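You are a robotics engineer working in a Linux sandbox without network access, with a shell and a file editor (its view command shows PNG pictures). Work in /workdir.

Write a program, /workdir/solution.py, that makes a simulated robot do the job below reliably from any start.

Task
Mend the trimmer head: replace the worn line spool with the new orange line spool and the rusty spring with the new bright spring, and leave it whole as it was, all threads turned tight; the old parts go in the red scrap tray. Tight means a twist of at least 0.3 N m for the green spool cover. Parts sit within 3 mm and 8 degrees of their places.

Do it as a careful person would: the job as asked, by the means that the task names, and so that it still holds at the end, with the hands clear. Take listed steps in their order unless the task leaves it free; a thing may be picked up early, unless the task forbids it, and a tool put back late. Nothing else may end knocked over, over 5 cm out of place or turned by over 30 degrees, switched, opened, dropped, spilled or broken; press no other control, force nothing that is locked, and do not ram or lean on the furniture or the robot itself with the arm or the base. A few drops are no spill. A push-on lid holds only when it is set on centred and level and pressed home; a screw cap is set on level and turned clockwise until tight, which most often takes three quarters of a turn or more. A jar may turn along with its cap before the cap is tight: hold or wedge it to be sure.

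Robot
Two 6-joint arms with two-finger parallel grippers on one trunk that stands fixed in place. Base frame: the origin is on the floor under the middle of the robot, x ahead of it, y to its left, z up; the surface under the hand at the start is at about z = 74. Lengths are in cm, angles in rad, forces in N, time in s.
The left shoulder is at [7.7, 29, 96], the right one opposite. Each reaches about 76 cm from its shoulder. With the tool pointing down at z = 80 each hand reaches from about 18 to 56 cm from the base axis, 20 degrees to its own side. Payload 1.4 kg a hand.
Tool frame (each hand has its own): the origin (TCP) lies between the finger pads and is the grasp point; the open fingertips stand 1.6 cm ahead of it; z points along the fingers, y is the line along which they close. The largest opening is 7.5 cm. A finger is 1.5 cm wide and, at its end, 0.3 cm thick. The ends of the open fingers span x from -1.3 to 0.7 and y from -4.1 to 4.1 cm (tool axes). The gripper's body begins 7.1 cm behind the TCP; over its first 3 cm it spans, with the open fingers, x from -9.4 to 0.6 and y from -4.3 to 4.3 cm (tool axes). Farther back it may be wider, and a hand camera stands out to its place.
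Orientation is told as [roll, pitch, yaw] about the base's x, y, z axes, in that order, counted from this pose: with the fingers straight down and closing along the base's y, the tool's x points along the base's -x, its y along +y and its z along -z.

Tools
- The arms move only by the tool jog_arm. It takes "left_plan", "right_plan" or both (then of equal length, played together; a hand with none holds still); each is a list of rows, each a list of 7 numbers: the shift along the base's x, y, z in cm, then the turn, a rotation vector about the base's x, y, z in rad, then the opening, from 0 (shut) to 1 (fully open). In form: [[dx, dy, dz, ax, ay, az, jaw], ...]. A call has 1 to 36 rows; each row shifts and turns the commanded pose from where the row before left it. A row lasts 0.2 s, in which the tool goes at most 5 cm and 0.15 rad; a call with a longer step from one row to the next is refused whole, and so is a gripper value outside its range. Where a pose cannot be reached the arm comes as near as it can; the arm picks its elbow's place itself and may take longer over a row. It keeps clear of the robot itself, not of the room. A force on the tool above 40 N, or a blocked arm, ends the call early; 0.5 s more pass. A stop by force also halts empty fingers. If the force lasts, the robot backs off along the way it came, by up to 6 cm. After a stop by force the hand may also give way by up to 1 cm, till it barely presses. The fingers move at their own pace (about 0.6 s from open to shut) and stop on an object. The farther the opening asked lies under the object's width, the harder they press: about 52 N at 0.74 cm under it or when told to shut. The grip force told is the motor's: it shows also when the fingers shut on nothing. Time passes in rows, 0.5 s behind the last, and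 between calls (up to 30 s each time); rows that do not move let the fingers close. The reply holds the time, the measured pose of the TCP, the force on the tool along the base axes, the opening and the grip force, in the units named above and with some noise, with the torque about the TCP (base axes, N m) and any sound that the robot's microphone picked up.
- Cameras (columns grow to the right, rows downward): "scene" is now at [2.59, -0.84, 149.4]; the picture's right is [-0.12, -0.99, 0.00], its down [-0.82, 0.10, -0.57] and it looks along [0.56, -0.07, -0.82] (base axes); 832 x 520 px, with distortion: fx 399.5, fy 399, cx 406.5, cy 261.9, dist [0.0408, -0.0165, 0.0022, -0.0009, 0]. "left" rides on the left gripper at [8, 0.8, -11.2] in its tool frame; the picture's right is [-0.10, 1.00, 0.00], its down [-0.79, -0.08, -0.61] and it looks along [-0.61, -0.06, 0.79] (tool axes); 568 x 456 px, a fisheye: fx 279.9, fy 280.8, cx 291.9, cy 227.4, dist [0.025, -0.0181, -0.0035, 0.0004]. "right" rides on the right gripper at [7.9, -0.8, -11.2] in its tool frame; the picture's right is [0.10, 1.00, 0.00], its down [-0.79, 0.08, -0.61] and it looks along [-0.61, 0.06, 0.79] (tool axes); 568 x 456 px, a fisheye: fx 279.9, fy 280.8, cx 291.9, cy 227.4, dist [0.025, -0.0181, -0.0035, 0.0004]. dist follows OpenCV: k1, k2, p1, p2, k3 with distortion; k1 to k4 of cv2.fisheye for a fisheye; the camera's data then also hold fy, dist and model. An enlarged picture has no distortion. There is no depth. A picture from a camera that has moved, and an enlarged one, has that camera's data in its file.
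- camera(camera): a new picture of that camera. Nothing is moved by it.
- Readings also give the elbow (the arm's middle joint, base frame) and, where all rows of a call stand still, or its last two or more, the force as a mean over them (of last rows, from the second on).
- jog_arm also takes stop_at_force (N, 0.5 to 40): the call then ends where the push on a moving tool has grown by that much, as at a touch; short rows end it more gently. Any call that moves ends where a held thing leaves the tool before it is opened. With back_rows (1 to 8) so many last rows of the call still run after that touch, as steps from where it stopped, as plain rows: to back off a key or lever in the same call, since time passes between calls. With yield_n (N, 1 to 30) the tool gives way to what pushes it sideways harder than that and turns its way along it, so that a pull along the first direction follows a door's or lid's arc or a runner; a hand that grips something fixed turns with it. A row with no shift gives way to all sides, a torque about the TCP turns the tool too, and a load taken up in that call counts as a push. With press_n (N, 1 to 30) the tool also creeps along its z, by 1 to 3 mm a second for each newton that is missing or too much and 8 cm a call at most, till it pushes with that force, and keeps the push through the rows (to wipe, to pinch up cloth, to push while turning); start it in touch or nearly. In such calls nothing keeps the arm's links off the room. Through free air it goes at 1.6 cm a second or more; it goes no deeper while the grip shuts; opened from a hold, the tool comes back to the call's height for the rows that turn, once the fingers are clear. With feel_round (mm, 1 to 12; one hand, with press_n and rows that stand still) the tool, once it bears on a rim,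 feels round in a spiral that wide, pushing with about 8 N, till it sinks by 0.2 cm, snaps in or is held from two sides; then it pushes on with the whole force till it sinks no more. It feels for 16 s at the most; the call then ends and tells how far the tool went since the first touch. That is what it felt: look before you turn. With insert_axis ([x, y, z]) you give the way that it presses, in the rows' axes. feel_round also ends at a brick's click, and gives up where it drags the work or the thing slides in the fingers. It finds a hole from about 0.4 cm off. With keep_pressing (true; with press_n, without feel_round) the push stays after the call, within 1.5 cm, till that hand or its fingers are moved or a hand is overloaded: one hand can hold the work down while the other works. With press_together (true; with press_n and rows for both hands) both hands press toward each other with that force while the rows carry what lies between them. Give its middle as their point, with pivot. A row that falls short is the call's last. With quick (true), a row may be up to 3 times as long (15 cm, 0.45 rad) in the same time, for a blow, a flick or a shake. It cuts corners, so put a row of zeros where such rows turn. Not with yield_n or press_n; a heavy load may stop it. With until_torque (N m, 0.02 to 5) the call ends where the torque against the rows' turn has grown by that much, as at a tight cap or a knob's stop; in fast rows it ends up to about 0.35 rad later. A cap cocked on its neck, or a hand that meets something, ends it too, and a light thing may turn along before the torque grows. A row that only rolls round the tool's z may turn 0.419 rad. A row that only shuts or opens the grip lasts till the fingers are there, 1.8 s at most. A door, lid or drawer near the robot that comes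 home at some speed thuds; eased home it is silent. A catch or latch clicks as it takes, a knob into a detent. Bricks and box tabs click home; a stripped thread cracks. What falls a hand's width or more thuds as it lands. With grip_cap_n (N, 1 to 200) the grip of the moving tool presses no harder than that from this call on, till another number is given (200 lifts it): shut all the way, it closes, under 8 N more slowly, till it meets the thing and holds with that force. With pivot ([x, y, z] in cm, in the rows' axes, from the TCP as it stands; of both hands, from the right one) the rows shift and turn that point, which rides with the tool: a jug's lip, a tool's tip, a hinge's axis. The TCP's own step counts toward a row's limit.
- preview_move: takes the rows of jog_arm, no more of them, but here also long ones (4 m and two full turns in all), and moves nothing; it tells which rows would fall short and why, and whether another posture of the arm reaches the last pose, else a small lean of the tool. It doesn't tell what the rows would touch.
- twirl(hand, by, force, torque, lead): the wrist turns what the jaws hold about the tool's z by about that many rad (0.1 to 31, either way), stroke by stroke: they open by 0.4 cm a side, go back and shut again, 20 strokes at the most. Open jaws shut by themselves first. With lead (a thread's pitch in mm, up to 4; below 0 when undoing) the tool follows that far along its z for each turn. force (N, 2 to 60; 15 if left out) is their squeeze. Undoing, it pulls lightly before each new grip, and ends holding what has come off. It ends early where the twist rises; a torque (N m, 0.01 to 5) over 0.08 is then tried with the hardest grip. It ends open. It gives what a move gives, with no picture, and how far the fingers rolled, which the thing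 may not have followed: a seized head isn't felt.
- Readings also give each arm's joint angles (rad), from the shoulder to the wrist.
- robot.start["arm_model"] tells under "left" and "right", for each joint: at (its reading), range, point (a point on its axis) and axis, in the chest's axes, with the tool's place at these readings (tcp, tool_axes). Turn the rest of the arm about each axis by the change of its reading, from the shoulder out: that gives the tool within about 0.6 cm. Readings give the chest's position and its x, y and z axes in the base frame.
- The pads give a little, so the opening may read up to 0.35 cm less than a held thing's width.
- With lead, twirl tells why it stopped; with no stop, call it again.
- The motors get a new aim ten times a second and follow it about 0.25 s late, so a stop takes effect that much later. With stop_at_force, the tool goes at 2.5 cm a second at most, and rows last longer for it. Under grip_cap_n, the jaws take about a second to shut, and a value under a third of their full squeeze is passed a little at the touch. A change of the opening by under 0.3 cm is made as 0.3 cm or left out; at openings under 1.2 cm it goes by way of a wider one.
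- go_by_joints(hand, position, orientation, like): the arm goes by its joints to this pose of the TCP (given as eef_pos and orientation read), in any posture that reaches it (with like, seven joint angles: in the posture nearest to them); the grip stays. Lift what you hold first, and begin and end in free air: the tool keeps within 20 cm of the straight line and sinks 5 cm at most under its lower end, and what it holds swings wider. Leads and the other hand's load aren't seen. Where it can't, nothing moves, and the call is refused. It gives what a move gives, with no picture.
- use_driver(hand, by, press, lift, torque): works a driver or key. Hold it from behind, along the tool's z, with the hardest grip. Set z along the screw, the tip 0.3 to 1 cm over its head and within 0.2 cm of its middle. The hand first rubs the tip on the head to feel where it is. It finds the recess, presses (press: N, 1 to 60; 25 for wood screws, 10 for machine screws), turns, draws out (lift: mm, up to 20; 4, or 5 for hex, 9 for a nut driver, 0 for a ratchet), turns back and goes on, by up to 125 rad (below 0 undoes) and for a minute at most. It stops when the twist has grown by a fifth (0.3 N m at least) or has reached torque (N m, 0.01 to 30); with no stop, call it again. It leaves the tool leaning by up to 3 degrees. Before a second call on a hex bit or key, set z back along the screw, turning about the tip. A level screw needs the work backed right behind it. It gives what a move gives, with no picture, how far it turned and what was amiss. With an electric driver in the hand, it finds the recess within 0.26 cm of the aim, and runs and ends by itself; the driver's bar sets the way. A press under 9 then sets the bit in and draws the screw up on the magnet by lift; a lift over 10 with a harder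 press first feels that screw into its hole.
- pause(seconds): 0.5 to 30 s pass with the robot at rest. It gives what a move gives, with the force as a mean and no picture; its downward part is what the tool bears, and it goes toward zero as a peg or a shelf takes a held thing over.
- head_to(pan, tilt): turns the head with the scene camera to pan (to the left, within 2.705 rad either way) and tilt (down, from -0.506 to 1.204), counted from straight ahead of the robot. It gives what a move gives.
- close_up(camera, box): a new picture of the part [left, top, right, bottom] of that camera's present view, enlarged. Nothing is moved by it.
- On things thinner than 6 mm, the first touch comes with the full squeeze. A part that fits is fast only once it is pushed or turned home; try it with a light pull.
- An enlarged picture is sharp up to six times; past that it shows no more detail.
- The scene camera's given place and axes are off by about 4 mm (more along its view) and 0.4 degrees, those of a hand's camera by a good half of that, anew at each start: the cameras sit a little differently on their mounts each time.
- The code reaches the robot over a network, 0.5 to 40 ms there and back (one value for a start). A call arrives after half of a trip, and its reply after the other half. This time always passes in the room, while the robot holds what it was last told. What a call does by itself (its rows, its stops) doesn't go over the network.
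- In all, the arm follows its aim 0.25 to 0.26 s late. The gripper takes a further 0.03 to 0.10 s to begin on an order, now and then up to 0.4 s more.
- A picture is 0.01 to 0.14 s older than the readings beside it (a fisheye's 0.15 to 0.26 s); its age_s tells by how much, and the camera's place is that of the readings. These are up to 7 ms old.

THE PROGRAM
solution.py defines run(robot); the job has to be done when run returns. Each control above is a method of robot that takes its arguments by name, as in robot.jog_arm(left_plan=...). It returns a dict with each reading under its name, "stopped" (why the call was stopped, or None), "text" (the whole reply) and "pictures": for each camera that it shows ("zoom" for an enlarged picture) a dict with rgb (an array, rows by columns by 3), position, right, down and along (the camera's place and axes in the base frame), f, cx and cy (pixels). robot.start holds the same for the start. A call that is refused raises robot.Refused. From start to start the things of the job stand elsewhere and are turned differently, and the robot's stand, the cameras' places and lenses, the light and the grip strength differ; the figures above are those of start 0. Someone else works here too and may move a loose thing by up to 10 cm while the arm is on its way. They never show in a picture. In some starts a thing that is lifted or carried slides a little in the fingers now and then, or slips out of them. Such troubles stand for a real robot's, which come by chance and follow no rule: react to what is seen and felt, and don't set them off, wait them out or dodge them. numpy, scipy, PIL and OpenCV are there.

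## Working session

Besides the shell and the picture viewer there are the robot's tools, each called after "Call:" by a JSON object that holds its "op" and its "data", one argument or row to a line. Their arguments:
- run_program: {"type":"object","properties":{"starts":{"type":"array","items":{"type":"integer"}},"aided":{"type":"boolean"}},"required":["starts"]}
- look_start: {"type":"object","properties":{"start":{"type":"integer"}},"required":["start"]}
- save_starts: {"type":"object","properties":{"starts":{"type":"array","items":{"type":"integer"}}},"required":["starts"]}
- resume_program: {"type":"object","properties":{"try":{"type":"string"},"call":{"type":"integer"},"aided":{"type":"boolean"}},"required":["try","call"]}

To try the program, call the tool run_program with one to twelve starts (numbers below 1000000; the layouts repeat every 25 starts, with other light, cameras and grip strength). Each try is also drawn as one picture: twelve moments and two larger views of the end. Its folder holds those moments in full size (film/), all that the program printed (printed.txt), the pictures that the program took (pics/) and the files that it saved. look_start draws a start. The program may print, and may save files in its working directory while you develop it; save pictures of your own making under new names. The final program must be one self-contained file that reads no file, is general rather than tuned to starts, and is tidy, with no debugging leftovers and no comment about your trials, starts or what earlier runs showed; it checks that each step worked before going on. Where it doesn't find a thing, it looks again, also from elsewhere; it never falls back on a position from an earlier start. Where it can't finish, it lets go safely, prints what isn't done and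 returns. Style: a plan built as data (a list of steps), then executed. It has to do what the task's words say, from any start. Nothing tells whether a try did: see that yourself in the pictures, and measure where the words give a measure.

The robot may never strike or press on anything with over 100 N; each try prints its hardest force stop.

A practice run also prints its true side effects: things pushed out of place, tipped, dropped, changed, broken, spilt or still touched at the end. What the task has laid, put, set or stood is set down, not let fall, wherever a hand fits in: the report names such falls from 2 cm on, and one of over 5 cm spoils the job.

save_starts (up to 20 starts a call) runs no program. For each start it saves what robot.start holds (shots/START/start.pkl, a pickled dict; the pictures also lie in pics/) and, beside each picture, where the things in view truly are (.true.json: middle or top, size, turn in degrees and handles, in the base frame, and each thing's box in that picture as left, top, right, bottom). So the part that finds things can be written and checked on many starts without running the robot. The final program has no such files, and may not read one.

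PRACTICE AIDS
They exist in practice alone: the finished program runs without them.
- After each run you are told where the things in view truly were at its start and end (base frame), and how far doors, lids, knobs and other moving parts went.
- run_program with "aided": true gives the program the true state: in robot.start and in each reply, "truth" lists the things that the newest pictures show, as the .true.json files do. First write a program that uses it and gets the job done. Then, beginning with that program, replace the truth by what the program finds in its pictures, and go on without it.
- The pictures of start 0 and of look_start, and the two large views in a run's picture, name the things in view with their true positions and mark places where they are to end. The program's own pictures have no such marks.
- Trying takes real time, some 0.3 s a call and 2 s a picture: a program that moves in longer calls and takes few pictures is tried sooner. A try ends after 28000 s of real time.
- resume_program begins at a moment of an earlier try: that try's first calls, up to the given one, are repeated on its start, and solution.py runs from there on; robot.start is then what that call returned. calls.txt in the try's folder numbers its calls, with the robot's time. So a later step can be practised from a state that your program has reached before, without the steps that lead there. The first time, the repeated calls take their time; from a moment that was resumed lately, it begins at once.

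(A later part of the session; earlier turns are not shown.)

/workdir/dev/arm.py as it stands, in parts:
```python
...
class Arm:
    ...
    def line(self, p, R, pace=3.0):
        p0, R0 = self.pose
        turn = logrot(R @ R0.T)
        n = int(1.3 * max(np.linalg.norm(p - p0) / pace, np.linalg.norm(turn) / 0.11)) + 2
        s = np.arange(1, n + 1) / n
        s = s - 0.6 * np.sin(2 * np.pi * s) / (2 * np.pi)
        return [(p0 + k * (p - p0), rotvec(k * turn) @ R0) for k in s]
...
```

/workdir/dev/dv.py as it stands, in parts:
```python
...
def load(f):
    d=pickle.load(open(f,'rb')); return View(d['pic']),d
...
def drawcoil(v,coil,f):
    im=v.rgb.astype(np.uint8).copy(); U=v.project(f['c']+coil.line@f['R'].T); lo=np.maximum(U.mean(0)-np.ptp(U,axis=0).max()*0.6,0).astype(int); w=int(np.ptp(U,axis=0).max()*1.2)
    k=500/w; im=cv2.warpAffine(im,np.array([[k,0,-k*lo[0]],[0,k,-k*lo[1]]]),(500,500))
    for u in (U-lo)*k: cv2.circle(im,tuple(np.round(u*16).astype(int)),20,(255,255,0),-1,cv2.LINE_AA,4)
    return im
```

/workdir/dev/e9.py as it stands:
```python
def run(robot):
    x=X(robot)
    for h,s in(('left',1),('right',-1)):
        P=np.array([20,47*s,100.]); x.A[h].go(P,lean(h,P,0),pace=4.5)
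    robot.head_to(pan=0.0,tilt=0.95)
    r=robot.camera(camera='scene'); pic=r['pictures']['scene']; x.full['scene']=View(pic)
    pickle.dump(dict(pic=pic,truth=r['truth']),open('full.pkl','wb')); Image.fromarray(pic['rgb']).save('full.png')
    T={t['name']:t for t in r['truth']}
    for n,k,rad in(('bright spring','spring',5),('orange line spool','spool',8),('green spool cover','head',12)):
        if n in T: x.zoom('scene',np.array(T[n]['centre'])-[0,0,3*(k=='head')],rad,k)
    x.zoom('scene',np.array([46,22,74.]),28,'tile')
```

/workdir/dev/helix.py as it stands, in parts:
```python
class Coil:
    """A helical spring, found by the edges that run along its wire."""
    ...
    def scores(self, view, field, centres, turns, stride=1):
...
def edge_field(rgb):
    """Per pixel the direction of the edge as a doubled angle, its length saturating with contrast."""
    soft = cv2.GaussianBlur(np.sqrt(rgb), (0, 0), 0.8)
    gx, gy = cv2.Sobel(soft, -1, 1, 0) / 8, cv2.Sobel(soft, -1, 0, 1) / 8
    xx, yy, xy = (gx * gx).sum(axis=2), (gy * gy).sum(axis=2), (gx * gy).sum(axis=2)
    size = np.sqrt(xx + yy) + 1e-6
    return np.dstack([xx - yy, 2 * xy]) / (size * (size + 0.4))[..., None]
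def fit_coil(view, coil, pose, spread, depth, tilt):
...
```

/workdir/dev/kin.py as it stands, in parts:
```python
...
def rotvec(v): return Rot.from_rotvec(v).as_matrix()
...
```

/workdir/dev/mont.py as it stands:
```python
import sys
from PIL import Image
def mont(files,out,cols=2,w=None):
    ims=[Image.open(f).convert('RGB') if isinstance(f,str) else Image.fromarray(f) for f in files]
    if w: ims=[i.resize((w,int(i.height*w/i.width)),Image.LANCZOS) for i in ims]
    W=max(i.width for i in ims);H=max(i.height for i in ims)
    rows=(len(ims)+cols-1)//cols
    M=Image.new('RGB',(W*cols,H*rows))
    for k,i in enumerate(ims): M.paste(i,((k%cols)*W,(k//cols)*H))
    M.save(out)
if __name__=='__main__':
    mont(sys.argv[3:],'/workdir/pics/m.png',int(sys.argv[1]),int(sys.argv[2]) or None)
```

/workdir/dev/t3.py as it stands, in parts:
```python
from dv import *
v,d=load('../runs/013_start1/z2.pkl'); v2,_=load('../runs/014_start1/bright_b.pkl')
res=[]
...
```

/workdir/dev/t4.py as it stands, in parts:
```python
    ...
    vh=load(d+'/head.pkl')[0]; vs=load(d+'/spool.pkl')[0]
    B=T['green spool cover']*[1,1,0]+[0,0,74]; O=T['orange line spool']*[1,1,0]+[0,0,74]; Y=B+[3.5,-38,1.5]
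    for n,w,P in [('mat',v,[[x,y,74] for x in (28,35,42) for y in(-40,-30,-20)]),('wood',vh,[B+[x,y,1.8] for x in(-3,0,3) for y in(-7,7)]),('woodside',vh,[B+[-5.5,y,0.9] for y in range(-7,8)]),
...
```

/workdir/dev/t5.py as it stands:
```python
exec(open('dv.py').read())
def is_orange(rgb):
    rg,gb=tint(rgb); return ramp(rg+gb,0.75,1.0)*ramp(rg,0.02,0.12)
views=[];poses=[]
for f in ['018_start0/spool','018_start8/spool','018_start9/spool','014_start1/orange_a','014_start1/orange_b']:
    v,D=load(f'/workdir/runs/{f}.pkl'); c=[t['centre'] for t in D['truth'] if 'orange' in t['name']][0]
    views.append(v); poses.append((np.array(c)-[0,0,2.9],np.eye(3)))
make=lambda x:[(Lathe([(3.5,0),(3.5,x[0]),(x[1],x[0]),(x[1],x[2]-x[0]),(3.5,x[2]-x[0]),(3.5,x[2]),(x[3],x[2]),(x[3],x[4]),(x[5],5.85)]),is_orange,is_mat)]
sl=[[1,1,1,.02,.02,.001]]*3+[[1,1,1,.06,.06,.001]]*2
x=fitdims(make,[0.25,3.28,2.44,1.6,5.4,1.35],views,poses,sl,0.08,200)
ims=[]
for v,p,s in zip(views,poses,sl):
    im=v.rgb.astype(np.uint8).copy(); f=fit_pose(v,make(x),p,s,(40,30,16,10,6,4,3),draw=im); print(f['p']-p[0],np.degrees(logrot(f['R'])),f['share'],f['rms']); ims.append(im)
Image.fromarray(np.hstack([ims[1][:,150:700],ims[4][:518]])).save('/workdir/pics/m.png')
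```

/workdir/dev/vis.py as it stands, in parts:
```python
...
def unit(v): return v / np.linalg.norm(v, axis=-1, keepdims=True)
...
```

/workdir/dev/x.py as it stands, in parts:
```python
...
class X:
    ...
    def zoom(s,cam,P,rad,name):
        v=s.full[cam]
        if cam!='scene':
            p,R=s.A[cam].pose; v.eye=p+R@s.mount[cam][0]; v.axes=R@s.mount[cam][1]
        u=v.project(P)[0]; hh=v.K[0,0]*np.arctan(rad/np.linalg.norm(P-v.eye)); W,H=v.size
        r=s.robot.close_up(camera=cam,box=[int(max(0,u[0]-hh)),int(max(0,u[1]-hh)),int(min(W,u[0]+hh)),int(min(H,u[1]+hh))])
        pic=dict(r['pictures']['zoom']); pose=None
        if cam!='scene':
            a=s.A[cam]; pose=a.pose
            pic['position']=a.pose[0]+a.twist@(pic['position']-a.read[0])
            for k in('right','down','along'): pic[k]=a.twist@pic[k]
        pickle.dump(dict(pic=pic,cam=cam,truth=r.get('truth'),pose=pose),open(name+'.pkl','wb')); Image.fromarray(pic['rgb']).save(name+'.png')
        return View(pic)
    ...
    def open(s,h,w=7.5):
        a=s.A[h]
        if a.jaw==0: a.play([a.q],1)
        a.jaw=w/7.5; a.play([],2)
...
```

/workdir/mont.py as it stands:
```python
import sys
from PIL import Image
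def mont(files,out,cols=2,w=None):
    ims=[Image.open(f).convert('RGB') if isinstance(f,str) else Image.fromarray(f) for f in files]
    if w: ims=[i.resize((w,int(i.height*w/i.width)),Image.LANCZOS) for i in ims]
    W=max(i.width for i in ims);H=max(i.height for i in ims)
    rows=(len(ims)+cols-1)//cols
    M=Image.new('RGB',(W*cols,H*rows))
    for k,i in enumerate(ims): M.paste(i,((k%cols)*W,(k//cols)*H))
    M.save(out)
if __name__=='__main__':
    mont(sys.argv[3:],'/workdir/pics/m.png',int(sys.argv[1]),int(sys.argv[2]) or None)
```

View /workdir/pics/m.png

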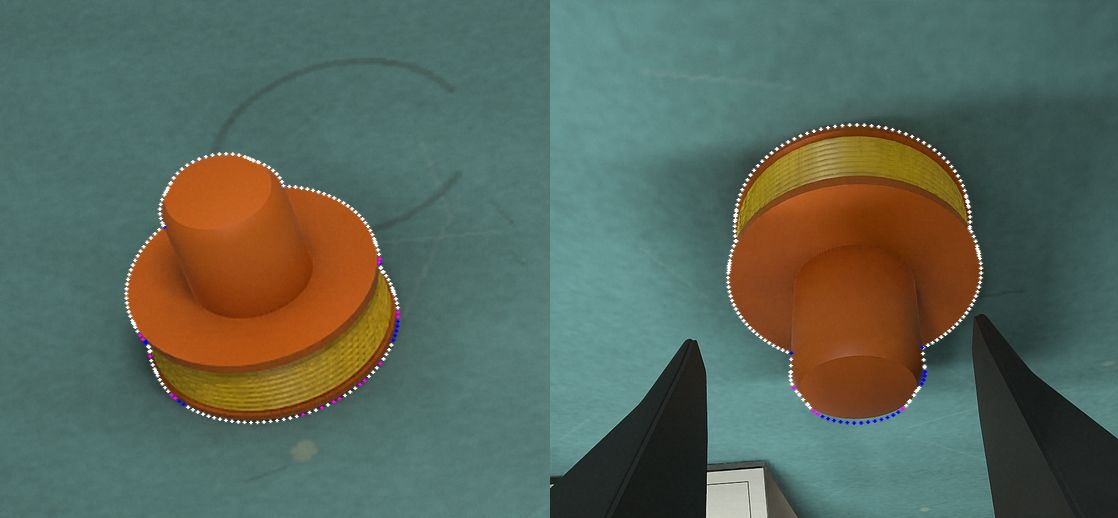

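```bash
cd /workdir/dev; sed -i "s/(x\[5\],5.85)/(x[5],x[6])/; s/\[0.25,3.28,2.44,1.6,5.4,1.35\]/[0.25,3.38,2.4,1.65,5.35,1.3,5.8]/; s/0.08,200/0.05,400/" t5.py; python3 t5.py; cat > t6.py <<'E'
exec(open('dv.py').read())
views=[];poses=[]
for f in ['018_start0/spring','018_start4/spring','018_start9/spring','014_start1/bright_a','014_start1/bright_b','014_start1/bright_c','014_start1/bright_s']:
    v,D=load(f'/workdir/runs/{f}.pkl'); c=[t['centre'] for t in D['truth'] if 'bright' in t['name']][0]
    views.append(v); poses.append((np.array(c)-[0,0,1.4],np.eye(3)))
def ev(x,show=False):
    F=[fit_coil(v,Coil(x[0],x[1],x[2],x[3],x[4],1,x[5]),p,0.4,0.5,0.03) for v,p in zip(views,poses)]
    if show:
        for f,p in zip(F,poses): print(f['p']-p[0],np.degrees(f['R'][:2,2]),'%.3f'%f['score'])
    return F
x=np.array([0.87,0.075,2.8,6.5,0.75,2.0]); F=ev(x,True)
fields=[cv2.GaussianBlur(edge_field(v.rgb),(0,0),0.7) for v in views]
def cost(z):
    c=Coil(*(x[:5]+z[:5]*[.02,.01,.05,.1,.1]),1,x[5]+z[5]*.3); t=0
    for i,(v,f,fl) in enumerate(zip(views,F,fields)):
        d=z[6+6*i:12+6*i]; t+=c.scores(v,fl,(f['c']+v.axes@(d[:3]*[.02,.02,.1]))[None],(f['R']@rotvec(d[3:]*[.01,.01,.1]))[None])[0]
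    return -t/len(views)
r=minimize(cost,np.zeros(6+6*len(views)),method='L-BFGS-B',options=dict(eps=0.05,maxiter=80))
x2=x+r.x[:6]*[.02,.01,.05,.1,.1,.3]; print(x2.round(3).tolist(),r.fun); ev(x2,True)
for tr in (6,6.25,6.5,6.75,7):
    print(tr,[(dd,dp,round(np.mean([f['score'] for f in ev([x2[0],x2[1],x2[2],tr,dd,dp])]),3)) for dd in (0.5,0.75,1) for dp in (1,2)])
E
time python3 t6.py
```

```text
dims [0.294, 3.4, 2.336, 1.687, 5.309, 1.365, 5.776] 0.5770630139271471
[ 0.01  0.26 -0.05] [ 0.51 -0.4   0.  ] 0.9298245614035088 0.5246564838991649
[ 0.18  0.81 -0.08] [ 0.4  -0.57  0.  ] 0.8296703296703297 0.5226989747681097
[ 0.01  0.26 -0.13] [-0.16  0.3   0.  ] 0.9612903225806452 0.36827877382658614
[ 0.07  0.6  -0.15] [ 0.9 -0.4 -0. ] 0.9820359281437125 0.42290430507072785
[ 0.04  0.59 -0.15] [ 0.98 -0.3  -0.  ] 0.9021739130434783 0.45603219792402205
[ 0.21  0.36 -0.31] [ 0.83 -0.24] 0.379
[ 0.32  0.03 -0.18] [ 0.83 -0.48] 0.365
[ 0.16  0.42 -0.27] [-0.83 -0.03] 0.358
[ 0.03  0.25 -0.19] [ 0.44 -0.83] 0.362
[-0.03  0.3  -0.19] [ 0.69 -1.02] 0.394
[ 0.17  0.27 -0.12] [ 0.03 -0.23] 0.366
[-0.28 -0.11  0.3 ] [-1.01 -0.04] 0.372
[0.87, 0.075, 2.8, 6.5, 0.75, 2.0] -0.3500573560251752
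[ 0.21  0.36 -0.31] [ 0.83 -0.24] 0.379
[ 0.32  0.03 -0.18] [ 0.83 -0.48] 0.365
[ 0.16  0.42 -0.27] [-0.83 -0.03] 0.358
[ 0.03  0.25 -0.19] [ 0.44 -0.83] 0.362
[-0.03  0.3  -0.19] [ 0.69 -1.02] 0.394
[ 0.17  0.27 -0.12] [ 0.03 -0.23] 0.366
[-0.28 -0.11  0.3 ] [-1.01 -0.04] 0.372
6 [(0.5, 1, np.float64(0.355)), (0.5, 2, np.float64(0.368)), (0.75, 1, np.float64(0.329)), (0.75, 2, np.float64(0.336)), (1, 1, np.float64(0.325)), (1, 2, np.float64(0.327))]
6.25 [(0.5, 1, np.float64(0.373)), (0.5, 2, np.float64(0.382)), (0.75, 1, np.float64(0.349)), (0.75, 2, np.float64(0.353)), (1, 1, np.float64(0.33)), (1, 2, np.float64(0.333))]
6.5 [(0.5, 1, np.float64(0.385)), (0.5, 2, np.float64(0.371)), (0.75, 1, np.float64(0.353)), (0.75, 2, np.float64(0.371)), (1, 1, np.float64(0.333)), (1, 2, np.float64(0.344))]
6.75 [(0.5, 1, np.float64(0.353)), (0.5, 2, np.float64(0.32)), (0.75, 1, np.float64(0.375)), (0.75, 2, np.float64(0.373)), (1, 1, np.float64(0.336)), (1, 2, np.float64(0.353))]
7 [(0.5, 1, np.float64(0.313)), (0.5, 2, np.float64(0.312)), (0.75, 1, np.float64(0.367)), (0.75, 2, np.float64(0.34)), (1, 1, np.float64(0.354)), (1, 2, np.float64(0.367))]
real	0m46.925s
user	0m45.614s
sys	0m1.839s
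```

```bash
cd /workdir/dev; python3 - <<'E'
s=open('t6.py').read()
s=s[:s.index('r=minimize')].replace('6.5,0.75,2.0','6.5,0.5,1.0')+'''
class Coil2(Coil): pass
z=np.zeros(6+6*len(views)); best=cost(z); rng=np.random.default_rng(1)
for it in range(14000):
    d=np.zeros(len(z)); k=rng.integers(len(views)+3); sc=rng.choice([.1,.3,.6])
    if k>len(views):
        a=rng.normal()*sc*.01; d[0]=a*.87/.02; d[2]=a*2.8/.05
        for i,(v,f) in enumerate(zip(views,F)): d[6+6*i:9+6*i]=v.axes.T@(f['c']-v.eye)*a/[.02,.02,.1]
        continue
    else: d[6*k:6*k+6]=rng.normal(size=6)*sc*(rng.random(6)<.5)
    d[2]=0
    c=cost(z+d)
    if c<best: best=c; z=z+d
x2=x+z[:6]*[.02,.01,.05,.1,.1,.3]; print(x2.round(3).tolist(),best); F=ev(x2,True)
c=Coil(*x2[:5],1,x2[5]); Image.fromarray(np.hstack([drawcoil(views[i],c,F[i]) for i in(1,4)])).save('/workdir/pics/m.png')
'''
open('t6.py','w').write(s)
E
time python3 t6.py
```

```text
[ 0.03  0.26 -0.07] [ 1.35 -0.02] 0.387
[ 0.26 -0.04 -0.07] [ 0.81 -0.16] 0.376
[-0.25  0.05  0.24] [0.27 0.33] 0.363
[-0.02  0.24 -0.16] [ 0.8  -0.26] 0.380
[-0.11  0.31 -0.13] [ 0.97 -0.55] 0.410
[ 0.15  0.3  -0.16] [ 0.92 -1.  ] 0.389
[ 0.1   0.1  -0.47] [0.61 0.04] 0.393
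[0.867, 0.079, 2.8, 6.5, 0.516, 0.881] -0.38252465125398416
[ 0.07  0.27 -0.06] [ 0.78 -0.2 ] 0.387
[ 0.18 -0.12  0.05] [ 0.71 -0.19] 0.378
[-0.22  0.06  0.19] [0.31 1.02] 0.368
[-0.    0.23 -0.16] [ 0.76 -0.21] 0.387
[-0.08  0.31 -0.14] [ 0.94 -0.67] 0.414
[ 0.06  0.32 -0.09] [ 0.91 -0.72] 0.402
[-0.06  0.02 -0.18] [ 0.33 -0.04] 0.387
real	0m10.745s
user	0m10.640s
sys	0m0.255s
```

View /workdir/pics/m.png

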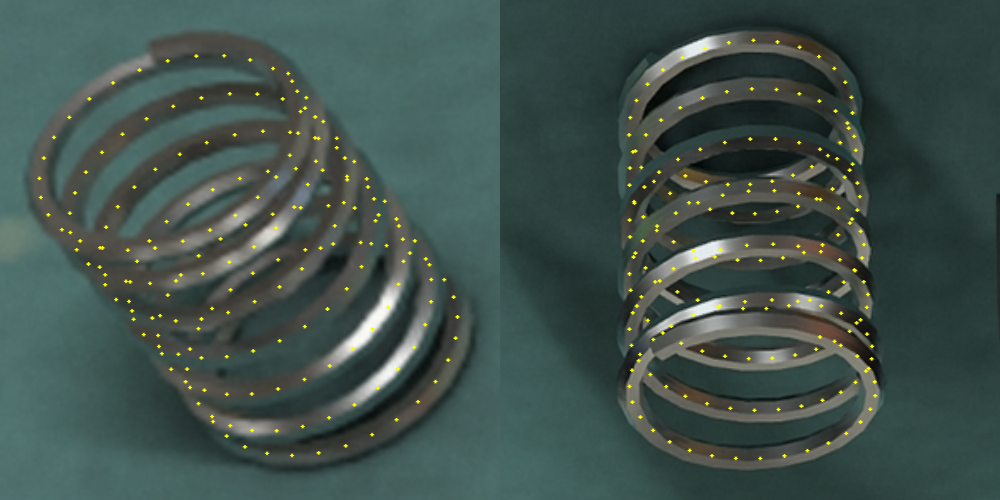

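```bash
cd /workdir/dev; cat > t7.py <<'E'
s=open('t6.py').read(); exec(s[:s.index('def cost')])
class C2(Coil):
    def __init__(s,x):
        radius,wire,turns=x[:3]; k=np.array([0,2,2.25,2.5,2.75,3,3.25,3.5]); z=np.r_[0,x[3:]]
        t=np.linspace(-turns/2,turns/2,210); zz=np.sign(t)*np.interp(abs(t),k,z); a=2*np.pi*(t+3.25)
        s.line=np.c_[radius*np.cos(a),radius*np.sin(a),zz]; s.tangent=unit(np.gradient(s.line,axis=0)); s.wire=wire; s.middle=np.array([0,0,1.4])
x=np.r_[0.867,0.079,7,np.array([2,2.25,2.5,2.75])*.472,1.31,1.33,1.35]; n=len(x); sc0=np.r_[.02,.01,.05,np.ones(7)*.04]
def cost(z):
    c=C2(x+z[:n]*sc0); t=0
    for i,(v,f,fl) in enumerate(zip(views,F,fields)):
        d=z[n+6*i:n+6+6*i]; t+=c.scores(v,fl,(f['c']+v.axes@(d[:3]*[.02,.02,.1]))[None],(f['R']@rotvec(d[3:]*[.01,.01,.1]))[None])[0]
    return -t/len(views)
z=np.zeros(n+6*len(views)); best=cost(z); rng=np.random.default_rng(1)
for it in range(20000):
    d=np.zeros(len(z)); k=rng.integers(len(views)+3); sc=rng.choice([.1,.3,1])
    if k>=len(views): d[1:n]=rng.normal(size=n-1)*sc*(rng.random(n-1)<.3)
    else: d[n+6*k:n+6*k+6]=rng.normal(size=6)*sc*(rng.random(6)<.5)
    c=cost(z+d)
    if c<best: best=c; z=z+d
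x2=x+z[:n]*sc0; print(x2.round(3).tolist(),best); c=C2(x2)
F=[fit_coil(v,c,p,0.4,0.5,0.03) for v,p in zip(views,poses)]
for f,p in zip(F,poses): print(f['p']-p[0],np.degrees(f['R'][:2,2]),'%.3f'%f['score'])
E
python3 t7.py | tail -8
```

```text
[0.867, 0.08, 6.975, 0.948, 1.063, 1.176, 1.294, 1.302, 1.289, 1.3] -0.3784681598165293
[ 0.17  0.34 -0.21] [ 0.8 -0.3] 0.389
[ 0.3  -0.01 -0.15] [0.7 0.2] 0.372
[ 0.03  0.34 -0.22] [0.83 0.46] 0.385
[-0.    0.25 -0.18] [ 0.69 -0.77] 0.400
[-0.08  0.31 -0.16] [ 0.84 -0.83] 0.419
[ 0.06  0.33 -0.11] [ 1.03 -0.99] 0.406
[ 0.05  0.03 -0.6 ] [0.66 1.53] 0.370
```

```bash
cd /workdir
ls runs/013_start1/*.png | tr '\n' ' '; python3 mont.py 4 400 runs/013_start1/{held,f0,z2,z4,s0,s2}.png runs/014_start1/{bright_h,orange_h}.png
```

```text
runs/013_start1/f0.png runs/013_start1/f1.png runs/013_start1/f2.png runs/013_start1/film.png runs/013_start1/held.png runs/013_start1/s0.png runs/013_start1/s1.png runs/013_start1/s2.png runs/013_start1/z2.png runs/013_start1/z3.png runs/013_start1/z4.png 
```

View /workdir/pics/m.png

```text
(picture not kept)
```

```bash
cd /workdir/dev; cat > s1.py <<'E'
"""Mends the trimmer head: cover off, old spool and spring to the scrap tray, new ones in, cover on tight.

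Lengths are in cm, angles in rad. A thing's pose is that of the middle of its foot, with z along its axis.
Things are found by fitting their shapes to pictures. The head's board is the landmark on which each hand
corrects its readings before close work. The plan stands at the end of the file.
"""
from dataclasses import dataclass
from itertools import product
from typing import Callable

import cv2
import numpy as np
from scipy.ndimage import gaussian_filter1d
from scipy.spatial.transform import Rotation

DEG = np.pi / 180
UP = np.array([0.0, 0.0, 1.0])
FINGERS_DOWN = np.diag([-1.0, 1.0, -1.0])


class Trouble(Exception):
    """What is seen or felt is not what the step needs."""


# ---------------------------------------------------------------- geometry

def unit(v):
    return v / (np.linalg.norm(v, axis=-1, keepdims=True) + 1e-12)


def rotation(vector):
    return Rotation.from_rotvec(vector).as_matrix()


def rotation_vector(matrix):
    return Rotation.from_matrix(matrix).as_rotvec()


def radial(angle):
    return np.stack([np.cos(angle), np.sin(angle), np.zeros_like(angle)], axis=-1)


def circle(count):
    return radial(np.linspace(0, 2 * np.pi, count, endpoint=False))


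def apart(a, b):
    """The distance as seen from above."""
    return np.linalg.norm((a - b)[..., :2], axis=-1)


class Pose:
    def __init__(self, p=(0, 0, 0), R=np.eye(3)):
        self.p, self.R = np.array(p, float), R

    def __matmul__(self, other):
        return Pose(self.p + self.R @ other.p, self.R @ other.R)

    def inverse(self):
        return Pose(-self.p @ self.R, self.R.T)

    def place(self, points):
        return self.p + np.asarray(points) @ self.R.T

    def local(self, points):
        return (points - self.p) @ self.R

    def raised(self, by):
        return Pose(self.p + by * UP, self.R)

    def spun(self, angle):
        return Pose(self.p, self.R @ rotation(angle * UP))

    def unspun(self):
        """The same place and axis, without any turn about the axis."""
        return Pose(self.p, rotation(self.tilt * unit(np.cross(UP, self.R[:, 2] + 1e-6))))

    def way_to(self, other):
        return other.p - self.p, rotation_vector(other.R @ self.R.T)

    def line_to(self, other, shares):
        shift, turn = self.way_to(other)
        return [Pose(self.p + k * shift, rotation(k * turn) @ self.R) for k in shares]

    @property
    def tilt(self):
        return np.arccos(np.clip(self.R[2, 2], -1, 1))


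def tool_axes(yaw, lean):
    """The fingers point down, leaning toward the direction yaw."""
    return rotation(yaw * UP) @ rotation([0, -lean, 0]) @ FINGERS_DOWN


E
cat > s2.py <<'E'
# ---------------------------------------------------------------- cameras and colours

class View:
    """A picture with its camera's model; frame carries the camera's given pose into the frame worked in."""

    def __init__(self, picture, frame):
        axes = np.column_stack([picture['right'], picture['down'], picture['along']])
        self.pose = frame @ Pose(picture['position'], rotation(rotation_vector(axes)))
        self.rgb = np.asarray(picture['rgb'], np.float32)
        self.size = np.array(self.rgb.shape[1::-1])
        self.focal = np.array([picture['f'], picture.get('fy', picture['f'])])
        self.middle = np.array([picture['cx'], picture['cy']])
        self.fisheye = picture.get('model') == 'fisheye'
        self.dist = picture.get('dist', np.zeros(5))

    def project(self, points):
        x, y, z = np.moveaxis(self.pose.local(points), -1, 0)
        k = self.dist
        if self.fisheye:
            r = np.hypot(x, y) + 1e-9
            t = np.minimum(np.arctan2(r, z), 1.5)
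            s = t * (1 + k[0] * t**2 + k[1] * t**4 + k[2] * t**6 + k[3] * t**8) / r
            u, v = x * s, y * s
        else:
            a, b = x / np.maximum(z, 0.1), y / np.maximum(z, 0.1)
            r = np.minimum(a * a + b * b, 2.5)
            s = 1 + k[0] * r + k[1] * r**2 + k[4] * r**3
            u = a * s + 2 * k[2] * a * b + k[3] * (r + 2 * a * a)
            v = b * s + 2 * k[3] * a * b + k[2] * (r + 2 * b * b)
        return np.stack([u, v], axis=-1) * self.focal + self.middle

    def sample(self, points, image=None):
        """What the picture shows at a grid of points; zero outside of it."""
        pixels = self.project(points).astype(np.float32)
        return cv2.remap(self.rgb if image is None else image, pixels, None, cv2.INTER_LINEAR)

    def at_level(self, point, z):
        """The point at height z on the same line of sight."""
        ray = point - self.pose.p
        return self.pose.p + ray * (z - self.pose.p[2]) / ray[2]

    def scale(self, point):
        """Pixels to the centimetre at the point."""
        return self.focal[0] / np.linalg.norm(point - self.pose.p)


class Camera:
    """The scene camera, or the one that rides on the given arm."""

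    def __init__(self, robot, name, arm=None):
        self.robot, self.name, self.arm = robot, name, arm
        self.lens = None

    def carrier(self):
        """The pose of what carries the camera, at rest: as read and as corrected."""
        if self.arm is None:
            return Pose(), Pose()
        self.arm.rest()
        return self.arm.read, self.arm.pose

    def picture(self):
        read, pose = self.carrier()
        picture = self.robot.camera(camera=self.name)['pictures'][self.name]
        self.lens = View(picture, read.inverse())
        return View(picture, pose @ read.inverse())

    def close_up(self, point, radius):
        if self.lens is None:
            self.picture()
        read, pose = self.carrier()
        point = pose.local(point)
        half = self.lens.focal[0] * np.arctan2(radius, np.linalg.norm(point - self.lens.pose.p))
        box = np.clip(self.lens.project(point) + [[-half], [half]], 0, self.lens.size).astype(int)
        if np.min(box[1] - box[0]) < half:
            raise Trouble(f'the place is out of view of the {self.name} camera')
        picture = self.robot.close_up(camera=self.name, box=box.ravel().tolist())['pictures']['zoom']
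        return View(picture, pose @ read.inverse())


def ramp(x, none, full):
    return np.clip((x - none) / (full - none), 0, 1)


def tint(rgb):
    """The log ratios red to green and green to blue, which shade leaves alone."""
    red, green, blue = np.moveaxis(np.log(rgb + 6.0), -1, 0)
    return red - green, green - blue


def is_mat(rgb):
    rg, gb = tint(rgb)
    return ramp(rg, -0.08, -0.2) * ramp(gb, 0.35, 0.2)


def is_wood(rgb):
    rg, gb = tint(rgb)
    return ramp(rg, 0.0, 0.08) * ramp(rg, 0.55, 0.4) * ramp(gb, 0.05, 0.12) * ramp(gb, 0.9, 0.7)


def is_green(rgb):
    rg, gb = tint(rgb)
    return ramp(rg, 0.02, -0.08) * ramp(gb, 0.35, 0.6)


def is_orange(rgb):
    rg, gb = tint(rgb)
    return ramp(rg + gb, 0.75, 1.0) * ramp(rg, 0.02, 0.12) * ramp(gb - 0.35 * rg, 0.0, 0.15)


def is_red(rgb):
    rg, gb = tint(rgb)
    return ramp(rg, 0.4, 0.6) * ramp(gb - 0.35 * rg, 0.1, -0.02)


def is_grey(rgb):
    rg, gb = tint(rgb)
    return ramp(rg, -0.16, -0.08) * ramp(rg + gb, 0.45, 0.3) * ramp(rgb.mean(axis=-1), 25, 45)


def is_rust(rgb):
    rg, gb = tint(rgb)
    return ramp(rg, 0.2, 0.35) * ramp(gb, 0.2, 0.35)


def is_steel(rgb):
    return 1 - is_rust(rgb)


# ---------------------------------------------------------------- shapes and how they are fitted

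def edge_offsets(view, pixels, normals, reach, inner, outer):
    """How far along each normal the inner colour gives way to the outer, and how clear that edge is."""
    gap = 4
    steps = np.arange(-reach - gap, reach + gap + 1)
    grid = pixels[:, None] + normals[:, None] * steps[:, None]
    beside = (normals[:, ::-1] * [1, -1])[:, None]
    strips = np.mean([cv2.remap(view.rgb, (grid + k * beside).astype(np.float32), None, cv2.INTER_LINEAR)
                      for k in range(-2, 3)], axis=0)
    slope = np.linalg.norm(gaussian_filter1d(strips, 1.0, axis=1, order=1), axis=2)[:, gap:-gap]
    strips = gaussian_filter1d(strips, 1.0, axis=1)
    seen = np.all((grid > 2) & (grid < view.size - 3), axis=2)
    fits = (inner(strips) * seen)[:, :-2 * gap] * (outer(strips) * seen)[:, 2 * gap:]
    peak = np.zeros(slope.shape, bool)
    peak[:, 1:-1] = (slope[:, 1:-1] >= slope[:, :-2]) & (slope[:, 1:-1] > slope[:, 2:])
    rows = np.arange(len(pixels))
    best = np.clip((peak * fits * np.sqrt(slope)).argmax(axis=1), 1, 2 * reach - 1)
    before, at, after = (slope[rows, best + k] for k in (-1, 0, 1))
    fraction = np.clip(0.5 * (before - after) / np.minimum(before - 2 * at + after, -1e-6), -0.5, 0.5)
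    return best - reach + fraction, peak[rows, best] * ramp(fits[rows, best], 0.2, 0.6) * ramp(at, 1.5, 5)


class Solid:
    """A shape that is fitted by its outline. The match is the share of the outline that is seen."""

    LEAST_MATCH, GOOD_MATCH = 0.25, 0.65
    RAY = 0.08 * np.sinh(np.linspace(-5.5, 5.5, 121))

    def outline(self, eye):
        """The points where the sight from eye grazes the shape, and the outward directions there."""
        points, tangents = self.edges(eye)
        sight = unit(points - eye)
        across = unit(np.cross(sight, tangents))
        rays = points[:, None] + sight[:, None] * self.RAY[:, None]
        one, other = (self.holds(rays + k * across[:, None]).any(axis=1) for k in (0.015, -0.015))
        return points[one != other], np.where(one[:, None], -across, across)[one != other]

    def fit(self, view, colour, guess, slack, tilt):
        """The pose, within about slack and tilt of the guess, that best explains the picture; and its match."""
        pose = guess
        prior = 1 / np.square([slack, slack, slack, tilt, tilt, self.SPIN_SLACK])
        widest = np.clip(2 * slack * view.scale(guess.p), 20, 90)
        for reach in np.geomspace(widest, 4, 8).round().astype(int):
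            points, outward = self.outline(pose.local(view.pose.p))
            pixels = view.project(pose.place(points))
            normals = unit(view.project(pose.place(points + 0.01 * outward)) - pixels)
            offset, clear = edge_offsets(view, pixels, normals, reach, colour, self.backdrop(colour))
            edge = pixels + normals * offset[:, None]
            for scatter in (reach / 2, reach / 4, reach / 6):
                placed = pose.place(points)
                pixels = view.project(placed)
                miss = np.sum((edge - pixels) * normals, axis=1)
                by_shift = 100 * np.column_stack([np.sum((view.project(placed + 0.01 * e) - pixels) * normals, axis=1)
                                                  for e in np.eye(3)])
                slopes = np.hstack([by_shift, np.cross(placed - pose.p, by_shift)])
                weighted = slopes.T * clear / ((1 + (miss / scatter) ** 2) * 3 * scatter) ** 2
                step = np.linalg.solve(weighted @ slopes + np.diag(prior),
                                       weighted @ miss - prior * np.concatenate(guess.way_to(pose)))
                pose = Pose(pose.p + step[:3], rotation(step[3:]) @ pose.R)
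            if np.linalg.norm(pose.p - guess.p) > 5 * slack:
                return guess, 0.0
        return pose, np.mean((clear > 0.3) & (np.abs(miss - slopes @ step) < 2))


class Lathe(Solid):
    """A solid of revolution; the profile lists radius and height from the foot up."""

    SPIN_SLACK = 0.001

    def __init__(self, *profile):
        self.r, self.z = np.array(profile, float).T
        self.z += 1e-6 * np.arange(len(profile))
        self.radius, self.height = self.r.max(), self.z[-1]

    @staticmethod
    def backdrop(colour):
        return lambda rgb: 1 - colour(rgb)

    def holds(self, points, margin=0.0):
        x, y, z = np.moveaxis(points, -1, 0)
        within = np.hypot(x, y) < np.interp(z - margin, self.z, self.r) + margin
        return within & (z > self.z[0] - margin) & (z < self.height + margin)

    def edges(self, eye):
        points, tangents = [], []
        for r, z in zip(self.r, self.z):
            ring = circle(int(120 * r / self.radius))
            points.append(r * ring + z * UP)
            tangents.append(np.cross(UP, ring))
        for r0, z0, r1, z1 in zip(self.r, self.z, self.r[1:], self.z[1:]):
            cosine = (r0 + (r1 - r0) * (eye[2] - z0) / (z1 - z0)) / (np.hypot(*eye[:2]) + 1e-9)
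            count = max(1, int(19 * np.hypot(r1 - r0, z1 - z0) / self.radius))
            for side in (-1, 1) if abs(cosine) < 1 else ():
                out = radial(np.arctan2(eye[1], eye[0]) + side * np.arccos(cosine))
                along = (r1 - r0) * out + (z1 - z0) * UP
                points.append(r0 * out + z0 * UP + along * (np.arange(count)[:, None] + 0.5) / count)
                tangents.append(np.tile(along, (count, 1)))
        return np.vstack(points), np.vstack(tangents)


class Block(Solid):
    """A box that stands on the mat, longest along its y."""

    SPIN_SLACK = 0.08

    def __init__(self, depth, length, height, floor=0.0):
        self.low, self.high = np.array([-depth / 2, -length / 2, floor]), np.array([depth / 2, length / 2, height])
        self.radius, self.height = np.hypot(depth, length) / 2, height

    @staticmethod
    def backdrop(colour):
        return is_mat

    def holds(self, points, margin=0.0):
        return np.all((points > self.low - margin) & (points < self.high + margin), axis=-1)

    def edges(self, eye):
        points, tangents = [], []
        for k, one, other in product(range(3), (self.low, self.high), (self.low, self.high)):
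            along = np.arange(self.low[k] + 0.3, self.high[k] - 0.29, 0.25)
            points.append(np.roll(np.column_stack([along, 0 * along + other[k - 2], 0 * along + one[k - 1]]), k, 1))
            tangents.append(np.tile(np.eye(3)[k], (len(along), 1)))
        return np.vstack(points), np.vstack(tangents)


def edge_field(rgb):
    """Each pixel's edge direction as a doubled angle, with a length that saturates with the contrast."""
    soft = cv2.GaussianBlur(np.sqrt(rgb), (0, 0), 0.8)
    gx, gy = cv2.Sobel(soft, -1, 1, 0) / 8, cv2.Sobel(soft, -1, 0, 1) / 8
    xx, yy, xy = (gx * gx).sum(axis=2), (gy * gy).sum(axis=2), (gx * gy).sum(axis=2)
    size = np.sqrt(xx + yy) + 1e-6
    return np.dstack([xx - yy, 2 * xy]) / (size * (size + 0.4))[..., None]


class Coil(Lathe):
    """A right-handed spring with closed ends. The match is how well the picture's edges run along its wire."""

    LEAST_MATCH, GOOD_MATCH = 0.16, 0.27

    def __init__(self, radius, height, wire, pitch, turns):
        super().__init__((radius, 0), (radius, height))
        turn = np.linspace(-turns / 2, turns / 2, 30 * turns)
        end = height / 2 - 1.25 * wire
        self.line = (radius - wire) * radial(2 * np.pi * turn) + np.clip(pitch * turn, -end, end)[:, None] * UP
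        self.tangent = unit(np.gradient(self.line, axis=0))
        self.wire, self.pitch = wire, pitch

    def matches(self, view, field, centres, turns, stride):
        to_camera = (view.pose.R.T @ turns).transpose(0, 2, 1)
        points = self.line[::stride] @ to_camera + view.pose.local(centres)[:, None]
        tangents = self.tangent[::stride] @ to_camera
        flat = points[..., :2] / points[..., 2:]
        normals = unit((tangents[..., :2] - flat * tangents[..., 2:])[..., ::-1] * [1, -1])
        nx, ny = np.moveaxis(normals, -1, 0)
        sides = [(flat + k * normals / points[..., 2:]) * view.focal + view.middle for k in (-self.wire, self.wire)]
        found = sum(cv2.remap(field, pixels.astype(np.float32), None, cv2.INTER_LINEAR) for pixels in sides)
        return np.mean(found[..., 0] * (nx * nx - ny * ny) / 2 + found[..., 1] * nx * ny, axis=1)

    def fit(self, view, colour, guess, slack, tilt):
        """A search from coarse to fine that keeps the best of many trial poses. It needs an enlarged picture."""
        noise = np.random.default_rng(0).normal
        centre = guess.place(self.height / 2 * UP)
        sight, field = unit(centre - view.pose.p), edge_field(view.rgb)

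        def varied(centres, turns, count, across, along, tip, spin, screw):
            centres, turns = np.repeat(centres, count, 0), np.repeat(turns, count, 0)
            n = len(centres)
            shift = noise(size=(n, 3)) * across
            shift += (noise(size=n) * along - shift @ sight)[:, None] * sight
            screwed = noise(size=(n, 1)) * screw * (np.arange(n)[:, None] % 3 == 0)
            spun = noise(size=(n, 1)) * spin + 2 * np.pi * screwed
            return (centres + shift + screwed * self.pitch * turns[:, :, 2],
                    turns @ rotation(noise(size=(n, 3)) * [tip, tip, 0]) @ rotation(spun * UP))

        def rated(centres, turns, soft, stride):
            strayed = ((centres - centre) @ sight / slack) ** 2 + np.sum((turns[:, :, 2] - guess.R[:, 2]) ** 2, 1) / tilt**2
            return self.matches(view, soft, centres, turns, stride) - 0.002 * strayed

        centres, turns = varied(centre[None], guess.R[None], 3000, slack, slack / 2, tilt, 10, 0)
        for blur, keep, count, rounds, stride in ((0.09, 40, 20, 6, 3), (0.05, 12, 36, 8, 2),
                                                  (0.02, 4, 48, 10, 1), (0.008, 2, 60, 16, 1)):
            soft = cv2.GaussianBlur(field, (0, 0), max(0.5, blur * view.scale(centre)))
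            score = rated(centres, turns, soft, stride)
            best = np.argsort(-score)[:keep]
            centres, turns, score = centres[best], turns[best], score[best]
            for size in (blur + 0.005) * np.geomspace(1, 0.4, rounds):
                new_centres, new_turns = varied(centres, turns, count, 0.6 * size, 5 * size, 0.4 * size, 5 * size, 0.8)
                new_score = rated(new_centres, new_turns, soft, stride)
                top = new_score.reshape(keep, count).argmax(axis=1) + np.arange(keep) * count
                better = new_score[top] > score
                top = top[better]
                centres[better], turns[better], score[better] = new_centres[top], new_turns[top], new_score[top]
        middle = Pose(centres[score.argmax()], turns[score.argmax()])
        coloured = np.mean(colour(view.sample(middle.place(self.line)[None]))) > 0.5
        return middle @ Pose(-self.height / 2 * UP), score.max() * coloured


# ---------------------------------------------------------------- the things of the job

@dataclass(frozen=True, eq=False)
class Thing:
    name: str
    shape: Solid
    colour: Callable

    def middle(self, pose):
        return pose.place(self.shape.height / 2 * UP)

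    def fit(self, view, guess, slack=0.8, tilt=0.07):
        """Its pose near the guess, or None where the picture does not show it there."""
        pose, match = self.shape.fit(view, self.colour, guess, slack, tilt)
        return pose if match >= self.shape.LEAST_MATCH else None


@dataclass(frozen=True, eq=False)
class Part(Thing):
    grip_height: float      # of the grasp point over the foot
    grip_width: float
    opening: float          # of the fingers round it
    squeeze: float          # N
    entry: float            # height of the foot over the table where the part meets the head
    seat: float             # and where it rests in it


SPOOL = Lathe((3.5, 0), (3.5, 0.29), (3.4, 0.29), (3.4, 2.05), (3.5, 2.05), (3.5, 2.34),
              (1.69, 2.34), (1.69, 5.31), (1.365, 5.78))
SPRING = Coil(radius=0.947, height=2.8, wire=0.08, pitch=0.472, turns=7)
CAP = Lathe((4.4, 0), (4.4, 1.38), (4.32, 1.6), (2.5, 1.6), (2.5, 3.2))
HOUSING, CUP = Lathe((4.1, 1.8), (4.1, 5.85)), Lathe((3.7, 3.2), (3.7, 20))
TRAY_HOLLOW = Block(14.4, 19.4, 20, floor=0.4)

BOARD = Thing('board of the head', Block(11, 16, 1.8), is_wood)
TRAY = Thing('scrap tray', Block(15, 20, 3), is_red)
COVER = Part('spool cover', CAP, is_green, 3.3, 5.0, 7.5, 40, 7.9, 5.2)
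OLD_SPOOL = Part('worn spool', SPOOL, is_grey, 5.0, 3.3, 6.0, 30, 6.0, 3.2)
NEW_SPOOL = Part('orange spool', SPOOL, is_orange, 5.0, 3.3, 6.0, 30, 6.0, 3.2)
OLD_SPRING = Part('rusty spring', SPRING, is_rust, 2.3, 1.8, 3.6, 16, 5.1, 3.2)
NEW_SPRING = Part('bright spring', SPRING, is_steel, 2.3, 1.8, 3.6, 16, 5.1, 3.2)
PARTS = (COVER, OLD_SPOOL, NEW_SPOOL, OLD_SPRING, NEW_SPRING)

TABLE_HEIGHT = 74.0         # roughly; it is measured on the board
COVER_HOME = 4.6            # height of the cover's foot over the table when it is screwed down
THREAD_PITCH = 0.3


E
cat > t8.py <<'E'
exec(open('s1.py').read()); exec(open('s2.py').read())
import pickle,glob,time
from PIL import Image
np.set_printoptions(precision=2,suppress=True,linewidth=200)
def load(f):
    d=pickle.load(open(f,'rb')); return View(d['pic'],Pose()),d
if __name__=='__main__':
  rng=np.random.default_rng(0)
  for f,th,n in [('013_start1/held',OLD_SPOOL,'worn'),('013_start1/f0',OLD_SPOOL,'worn'),('012_start1/s0',OLD_SPOOL,'worn'),('013_start1/z2',OLD_SPRING,'rusty'),('013_start1/z3',OLD_SPRING,'rusty'),('013_start1/z4',OLD_SPRING,'rusty'),('013_start1/s0',OLD_SPRING,'rusty')]+[('014_start1/bright_'+k,NEW_SPRING,'bright') for k in 'abcdeghs']+[('014_start1/orange_'+k,NEW_SPOOL,'orange') for k in 'abcdefghs']+[('014_start1/cover_a',COVER,'cover'),('014_start1/cover_f',COVER,'cover'),('012_start1/f2',COVER,'cover'),('018_start0/head',COVER,'cover')]:
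    v,D=load(f'/workdir/runs/{f}.pkl'); c=[t['centre'] for t in D['truth'] if n in t['name']]
    if not c: print(f,'no truth'); continue
    p=np.array(c[0])-th.shape.height/2*UP; out=[]; t=time.time()
    for k in range(8):
        pose,m=th.shape.fit(v,th.colour,Pose(p+unit(rng.normal(size=3))*1.3*(k>0),rotation(rng.normal(size=3)*0.04*(k>0))),0.8,0.07); out.append(np.r_[pose.p-p,np.degrees(pose.R[:2,2]),m])
    out=np.array(out); print('%22s'%f,out[0],'spread',np.abs(out-out[0]).max(0),'%.2fs'%((time.time()-t)/8))
E
python3 t8.py
```

```text
       013_start1/held [-0.56  0.02 -0.45  1.17  0.16  0.69] spread [1.83 0.27 0.67 2.37 0.58 0.59] 0.08s
         013_start1/f0 [ 0.08 -0.4   0.42 -0.95  1.02  0.48] spread [0.92 1.41 0.65 2.21 4.34 0.41] 0.07s
         012_start1/s0 [ 0.04 -0.41 -0.05 -3.02 -0.4   0.33] spread [0.8  0.36 0.68 6.35 3.52 0.1 ] 0.07s
         013_start1/z2 [-0.1  -0.09  0.05  0.36  0.35  0.4 ] spread [0.17 0.15 0.21 5.02 4.8  0.07] 0.19s
         013_start1/z3 [-0.13 -0.15  0.11  0.91  0.68  0.41] spread [0.03 0.03 0.01 0.26 0.28 0.  ] 0.18s
         013_start1/z4 [ 0.03 -0.13  0.2   1.18  1.13  0.47] spread [0.01 0.02 0.01 0.12 0.17 0.01] 0.18s
         013_start1/s0 [  0.49  -0.01   0.08 -16.15  -0.9    0.43] spread [0.24 0.03 0.31 0.45 0.47 0.01] 0.19s
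   014_start1/bright_a [ 0.    0.24 -0.19  0.59 -0.58  0.4 ] spread [0.17 0.03 0.11 1.09 1.54 0.07] 0.19s
   014_start1/bright_b [-0.07  0.3  -0.17  0.87 -0.77  0.42] spread [0.02 0.01 0.02 0.16 0.11 0.01] 0.16s
   014_start1/bright_c [ 0.06  0.32 -0.1   1.01 -0.8   0.4 ] spread [0.69 0.2  0.5  5.58 2.75 0.08] 0.16s
   014_start1/bright_d [ 0.06  0.02  0.04  0.79 -0.75  0.45] spread [0.04 0.03 0.02 0.27 0.42 0.1 ] 0.16s
   014_start1/bright_e [ 0.14  0.09  0.05  0.76 -1.1   0.46] spread [0.58 0.39 0.49 4.43 4.47 0.11] 0.18s
   014_start1/bright_g [ 0.39 -0.27 -0.04 -0.7   0.62  0.38] spread [0.32 0.26 0.54 8.21 6.04 0.01] 0.18s
   014_start1/bright_h [  0.84   0.    -0.49 -14.63  -1.43   0.51] spread [1.08 0.1  1.69 2.14 1.61 0.01] 0.19s
   014_start1/bright_s [  0.56   0.32  -0.14 -11.86  -6.16   0.39] spread [ 0.89  0.45  1.07 13.13  7.13  0.02] 0.17s
   014_start1/orange_a [ 0.08  0.6  -0.17 -0.52 -0.87  0.96] spread [1.14 1.34 1.11 1.16 4.26 0.87] 0.05s
   014_start1/orange_b [ 0.05  0.58 -0.18 -0.6  -0.94  0.94] spread [0.68 1.7  1.36 1.97 3.12 0.93] 0.06s
   014_start1/orange_c [ 0.09  0.35 -0.06 -0.15 -0.79  0.81] spread [0.15 1.55 0.55 1.93 1.29 0.78] 0.07s
   014_start1/orange_d [ 0.03  0.03  0.1  -0.02 -0.9   0.76] spread [0.02 0.01 0.01 0.38 0.29 0.02] 0.07s
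   014_start1/orange_e [ 0.15  0.1   0.27  2.34 -2.09  0.63] spread [1.06 0.26 0.04 5.12 4.91 0.47] 0.07s
   014_start1/orange_f [ 0.03  0.04  0.1   0.09 -0.9   0.76] spread [0.04 0.03 0.02 1.06 0.7  0.02] 0.07s
   014_start1/orange_g [ 0.24  0.11  0.24 -1.    0.54  0.5 ] spread [0.5  0.87 0.68 6.03 1.2  0.43] 0.07s
   014_start1/orange_h [-0.11 -0.04 -0.28 -0.21 -0.24  0.49] spread [1.02 0.79 1.62 4.22 2.39 0.45] 0.07s
   014_start1/orange_s [ 0.17  0.12 -0.35 -0.6  -0.58  0.67] spread [0.09 0.08 0.25 1.18 0.89 0.01] 0.07s
    014_start1/cover_a [-0.05 -0.05  0.09 -0.2  -0.07  0.99] spread [0.01 0.01 0.01 0.12 0.15 0.01] 0.04s
    014_start1/cover_f [ 0.19  0.33  0.11 -0.85  0.14  0.67] spread [0.02 0.04 0.14 0.25 3.5  0.11] 0.04s
         012_start1/f2 [ 0.12  0.04  0.08  0.06 -0.24  0.75] spread [0.   0.01 0.01 0.26 0.14 0.01] 0.04s
       018_start0/head [-0.27  0.15  0.24  0.05 -0.38  0.97] spread [0.12 0.01 0.16 0.33 0.46 0.01] 0.04s
```

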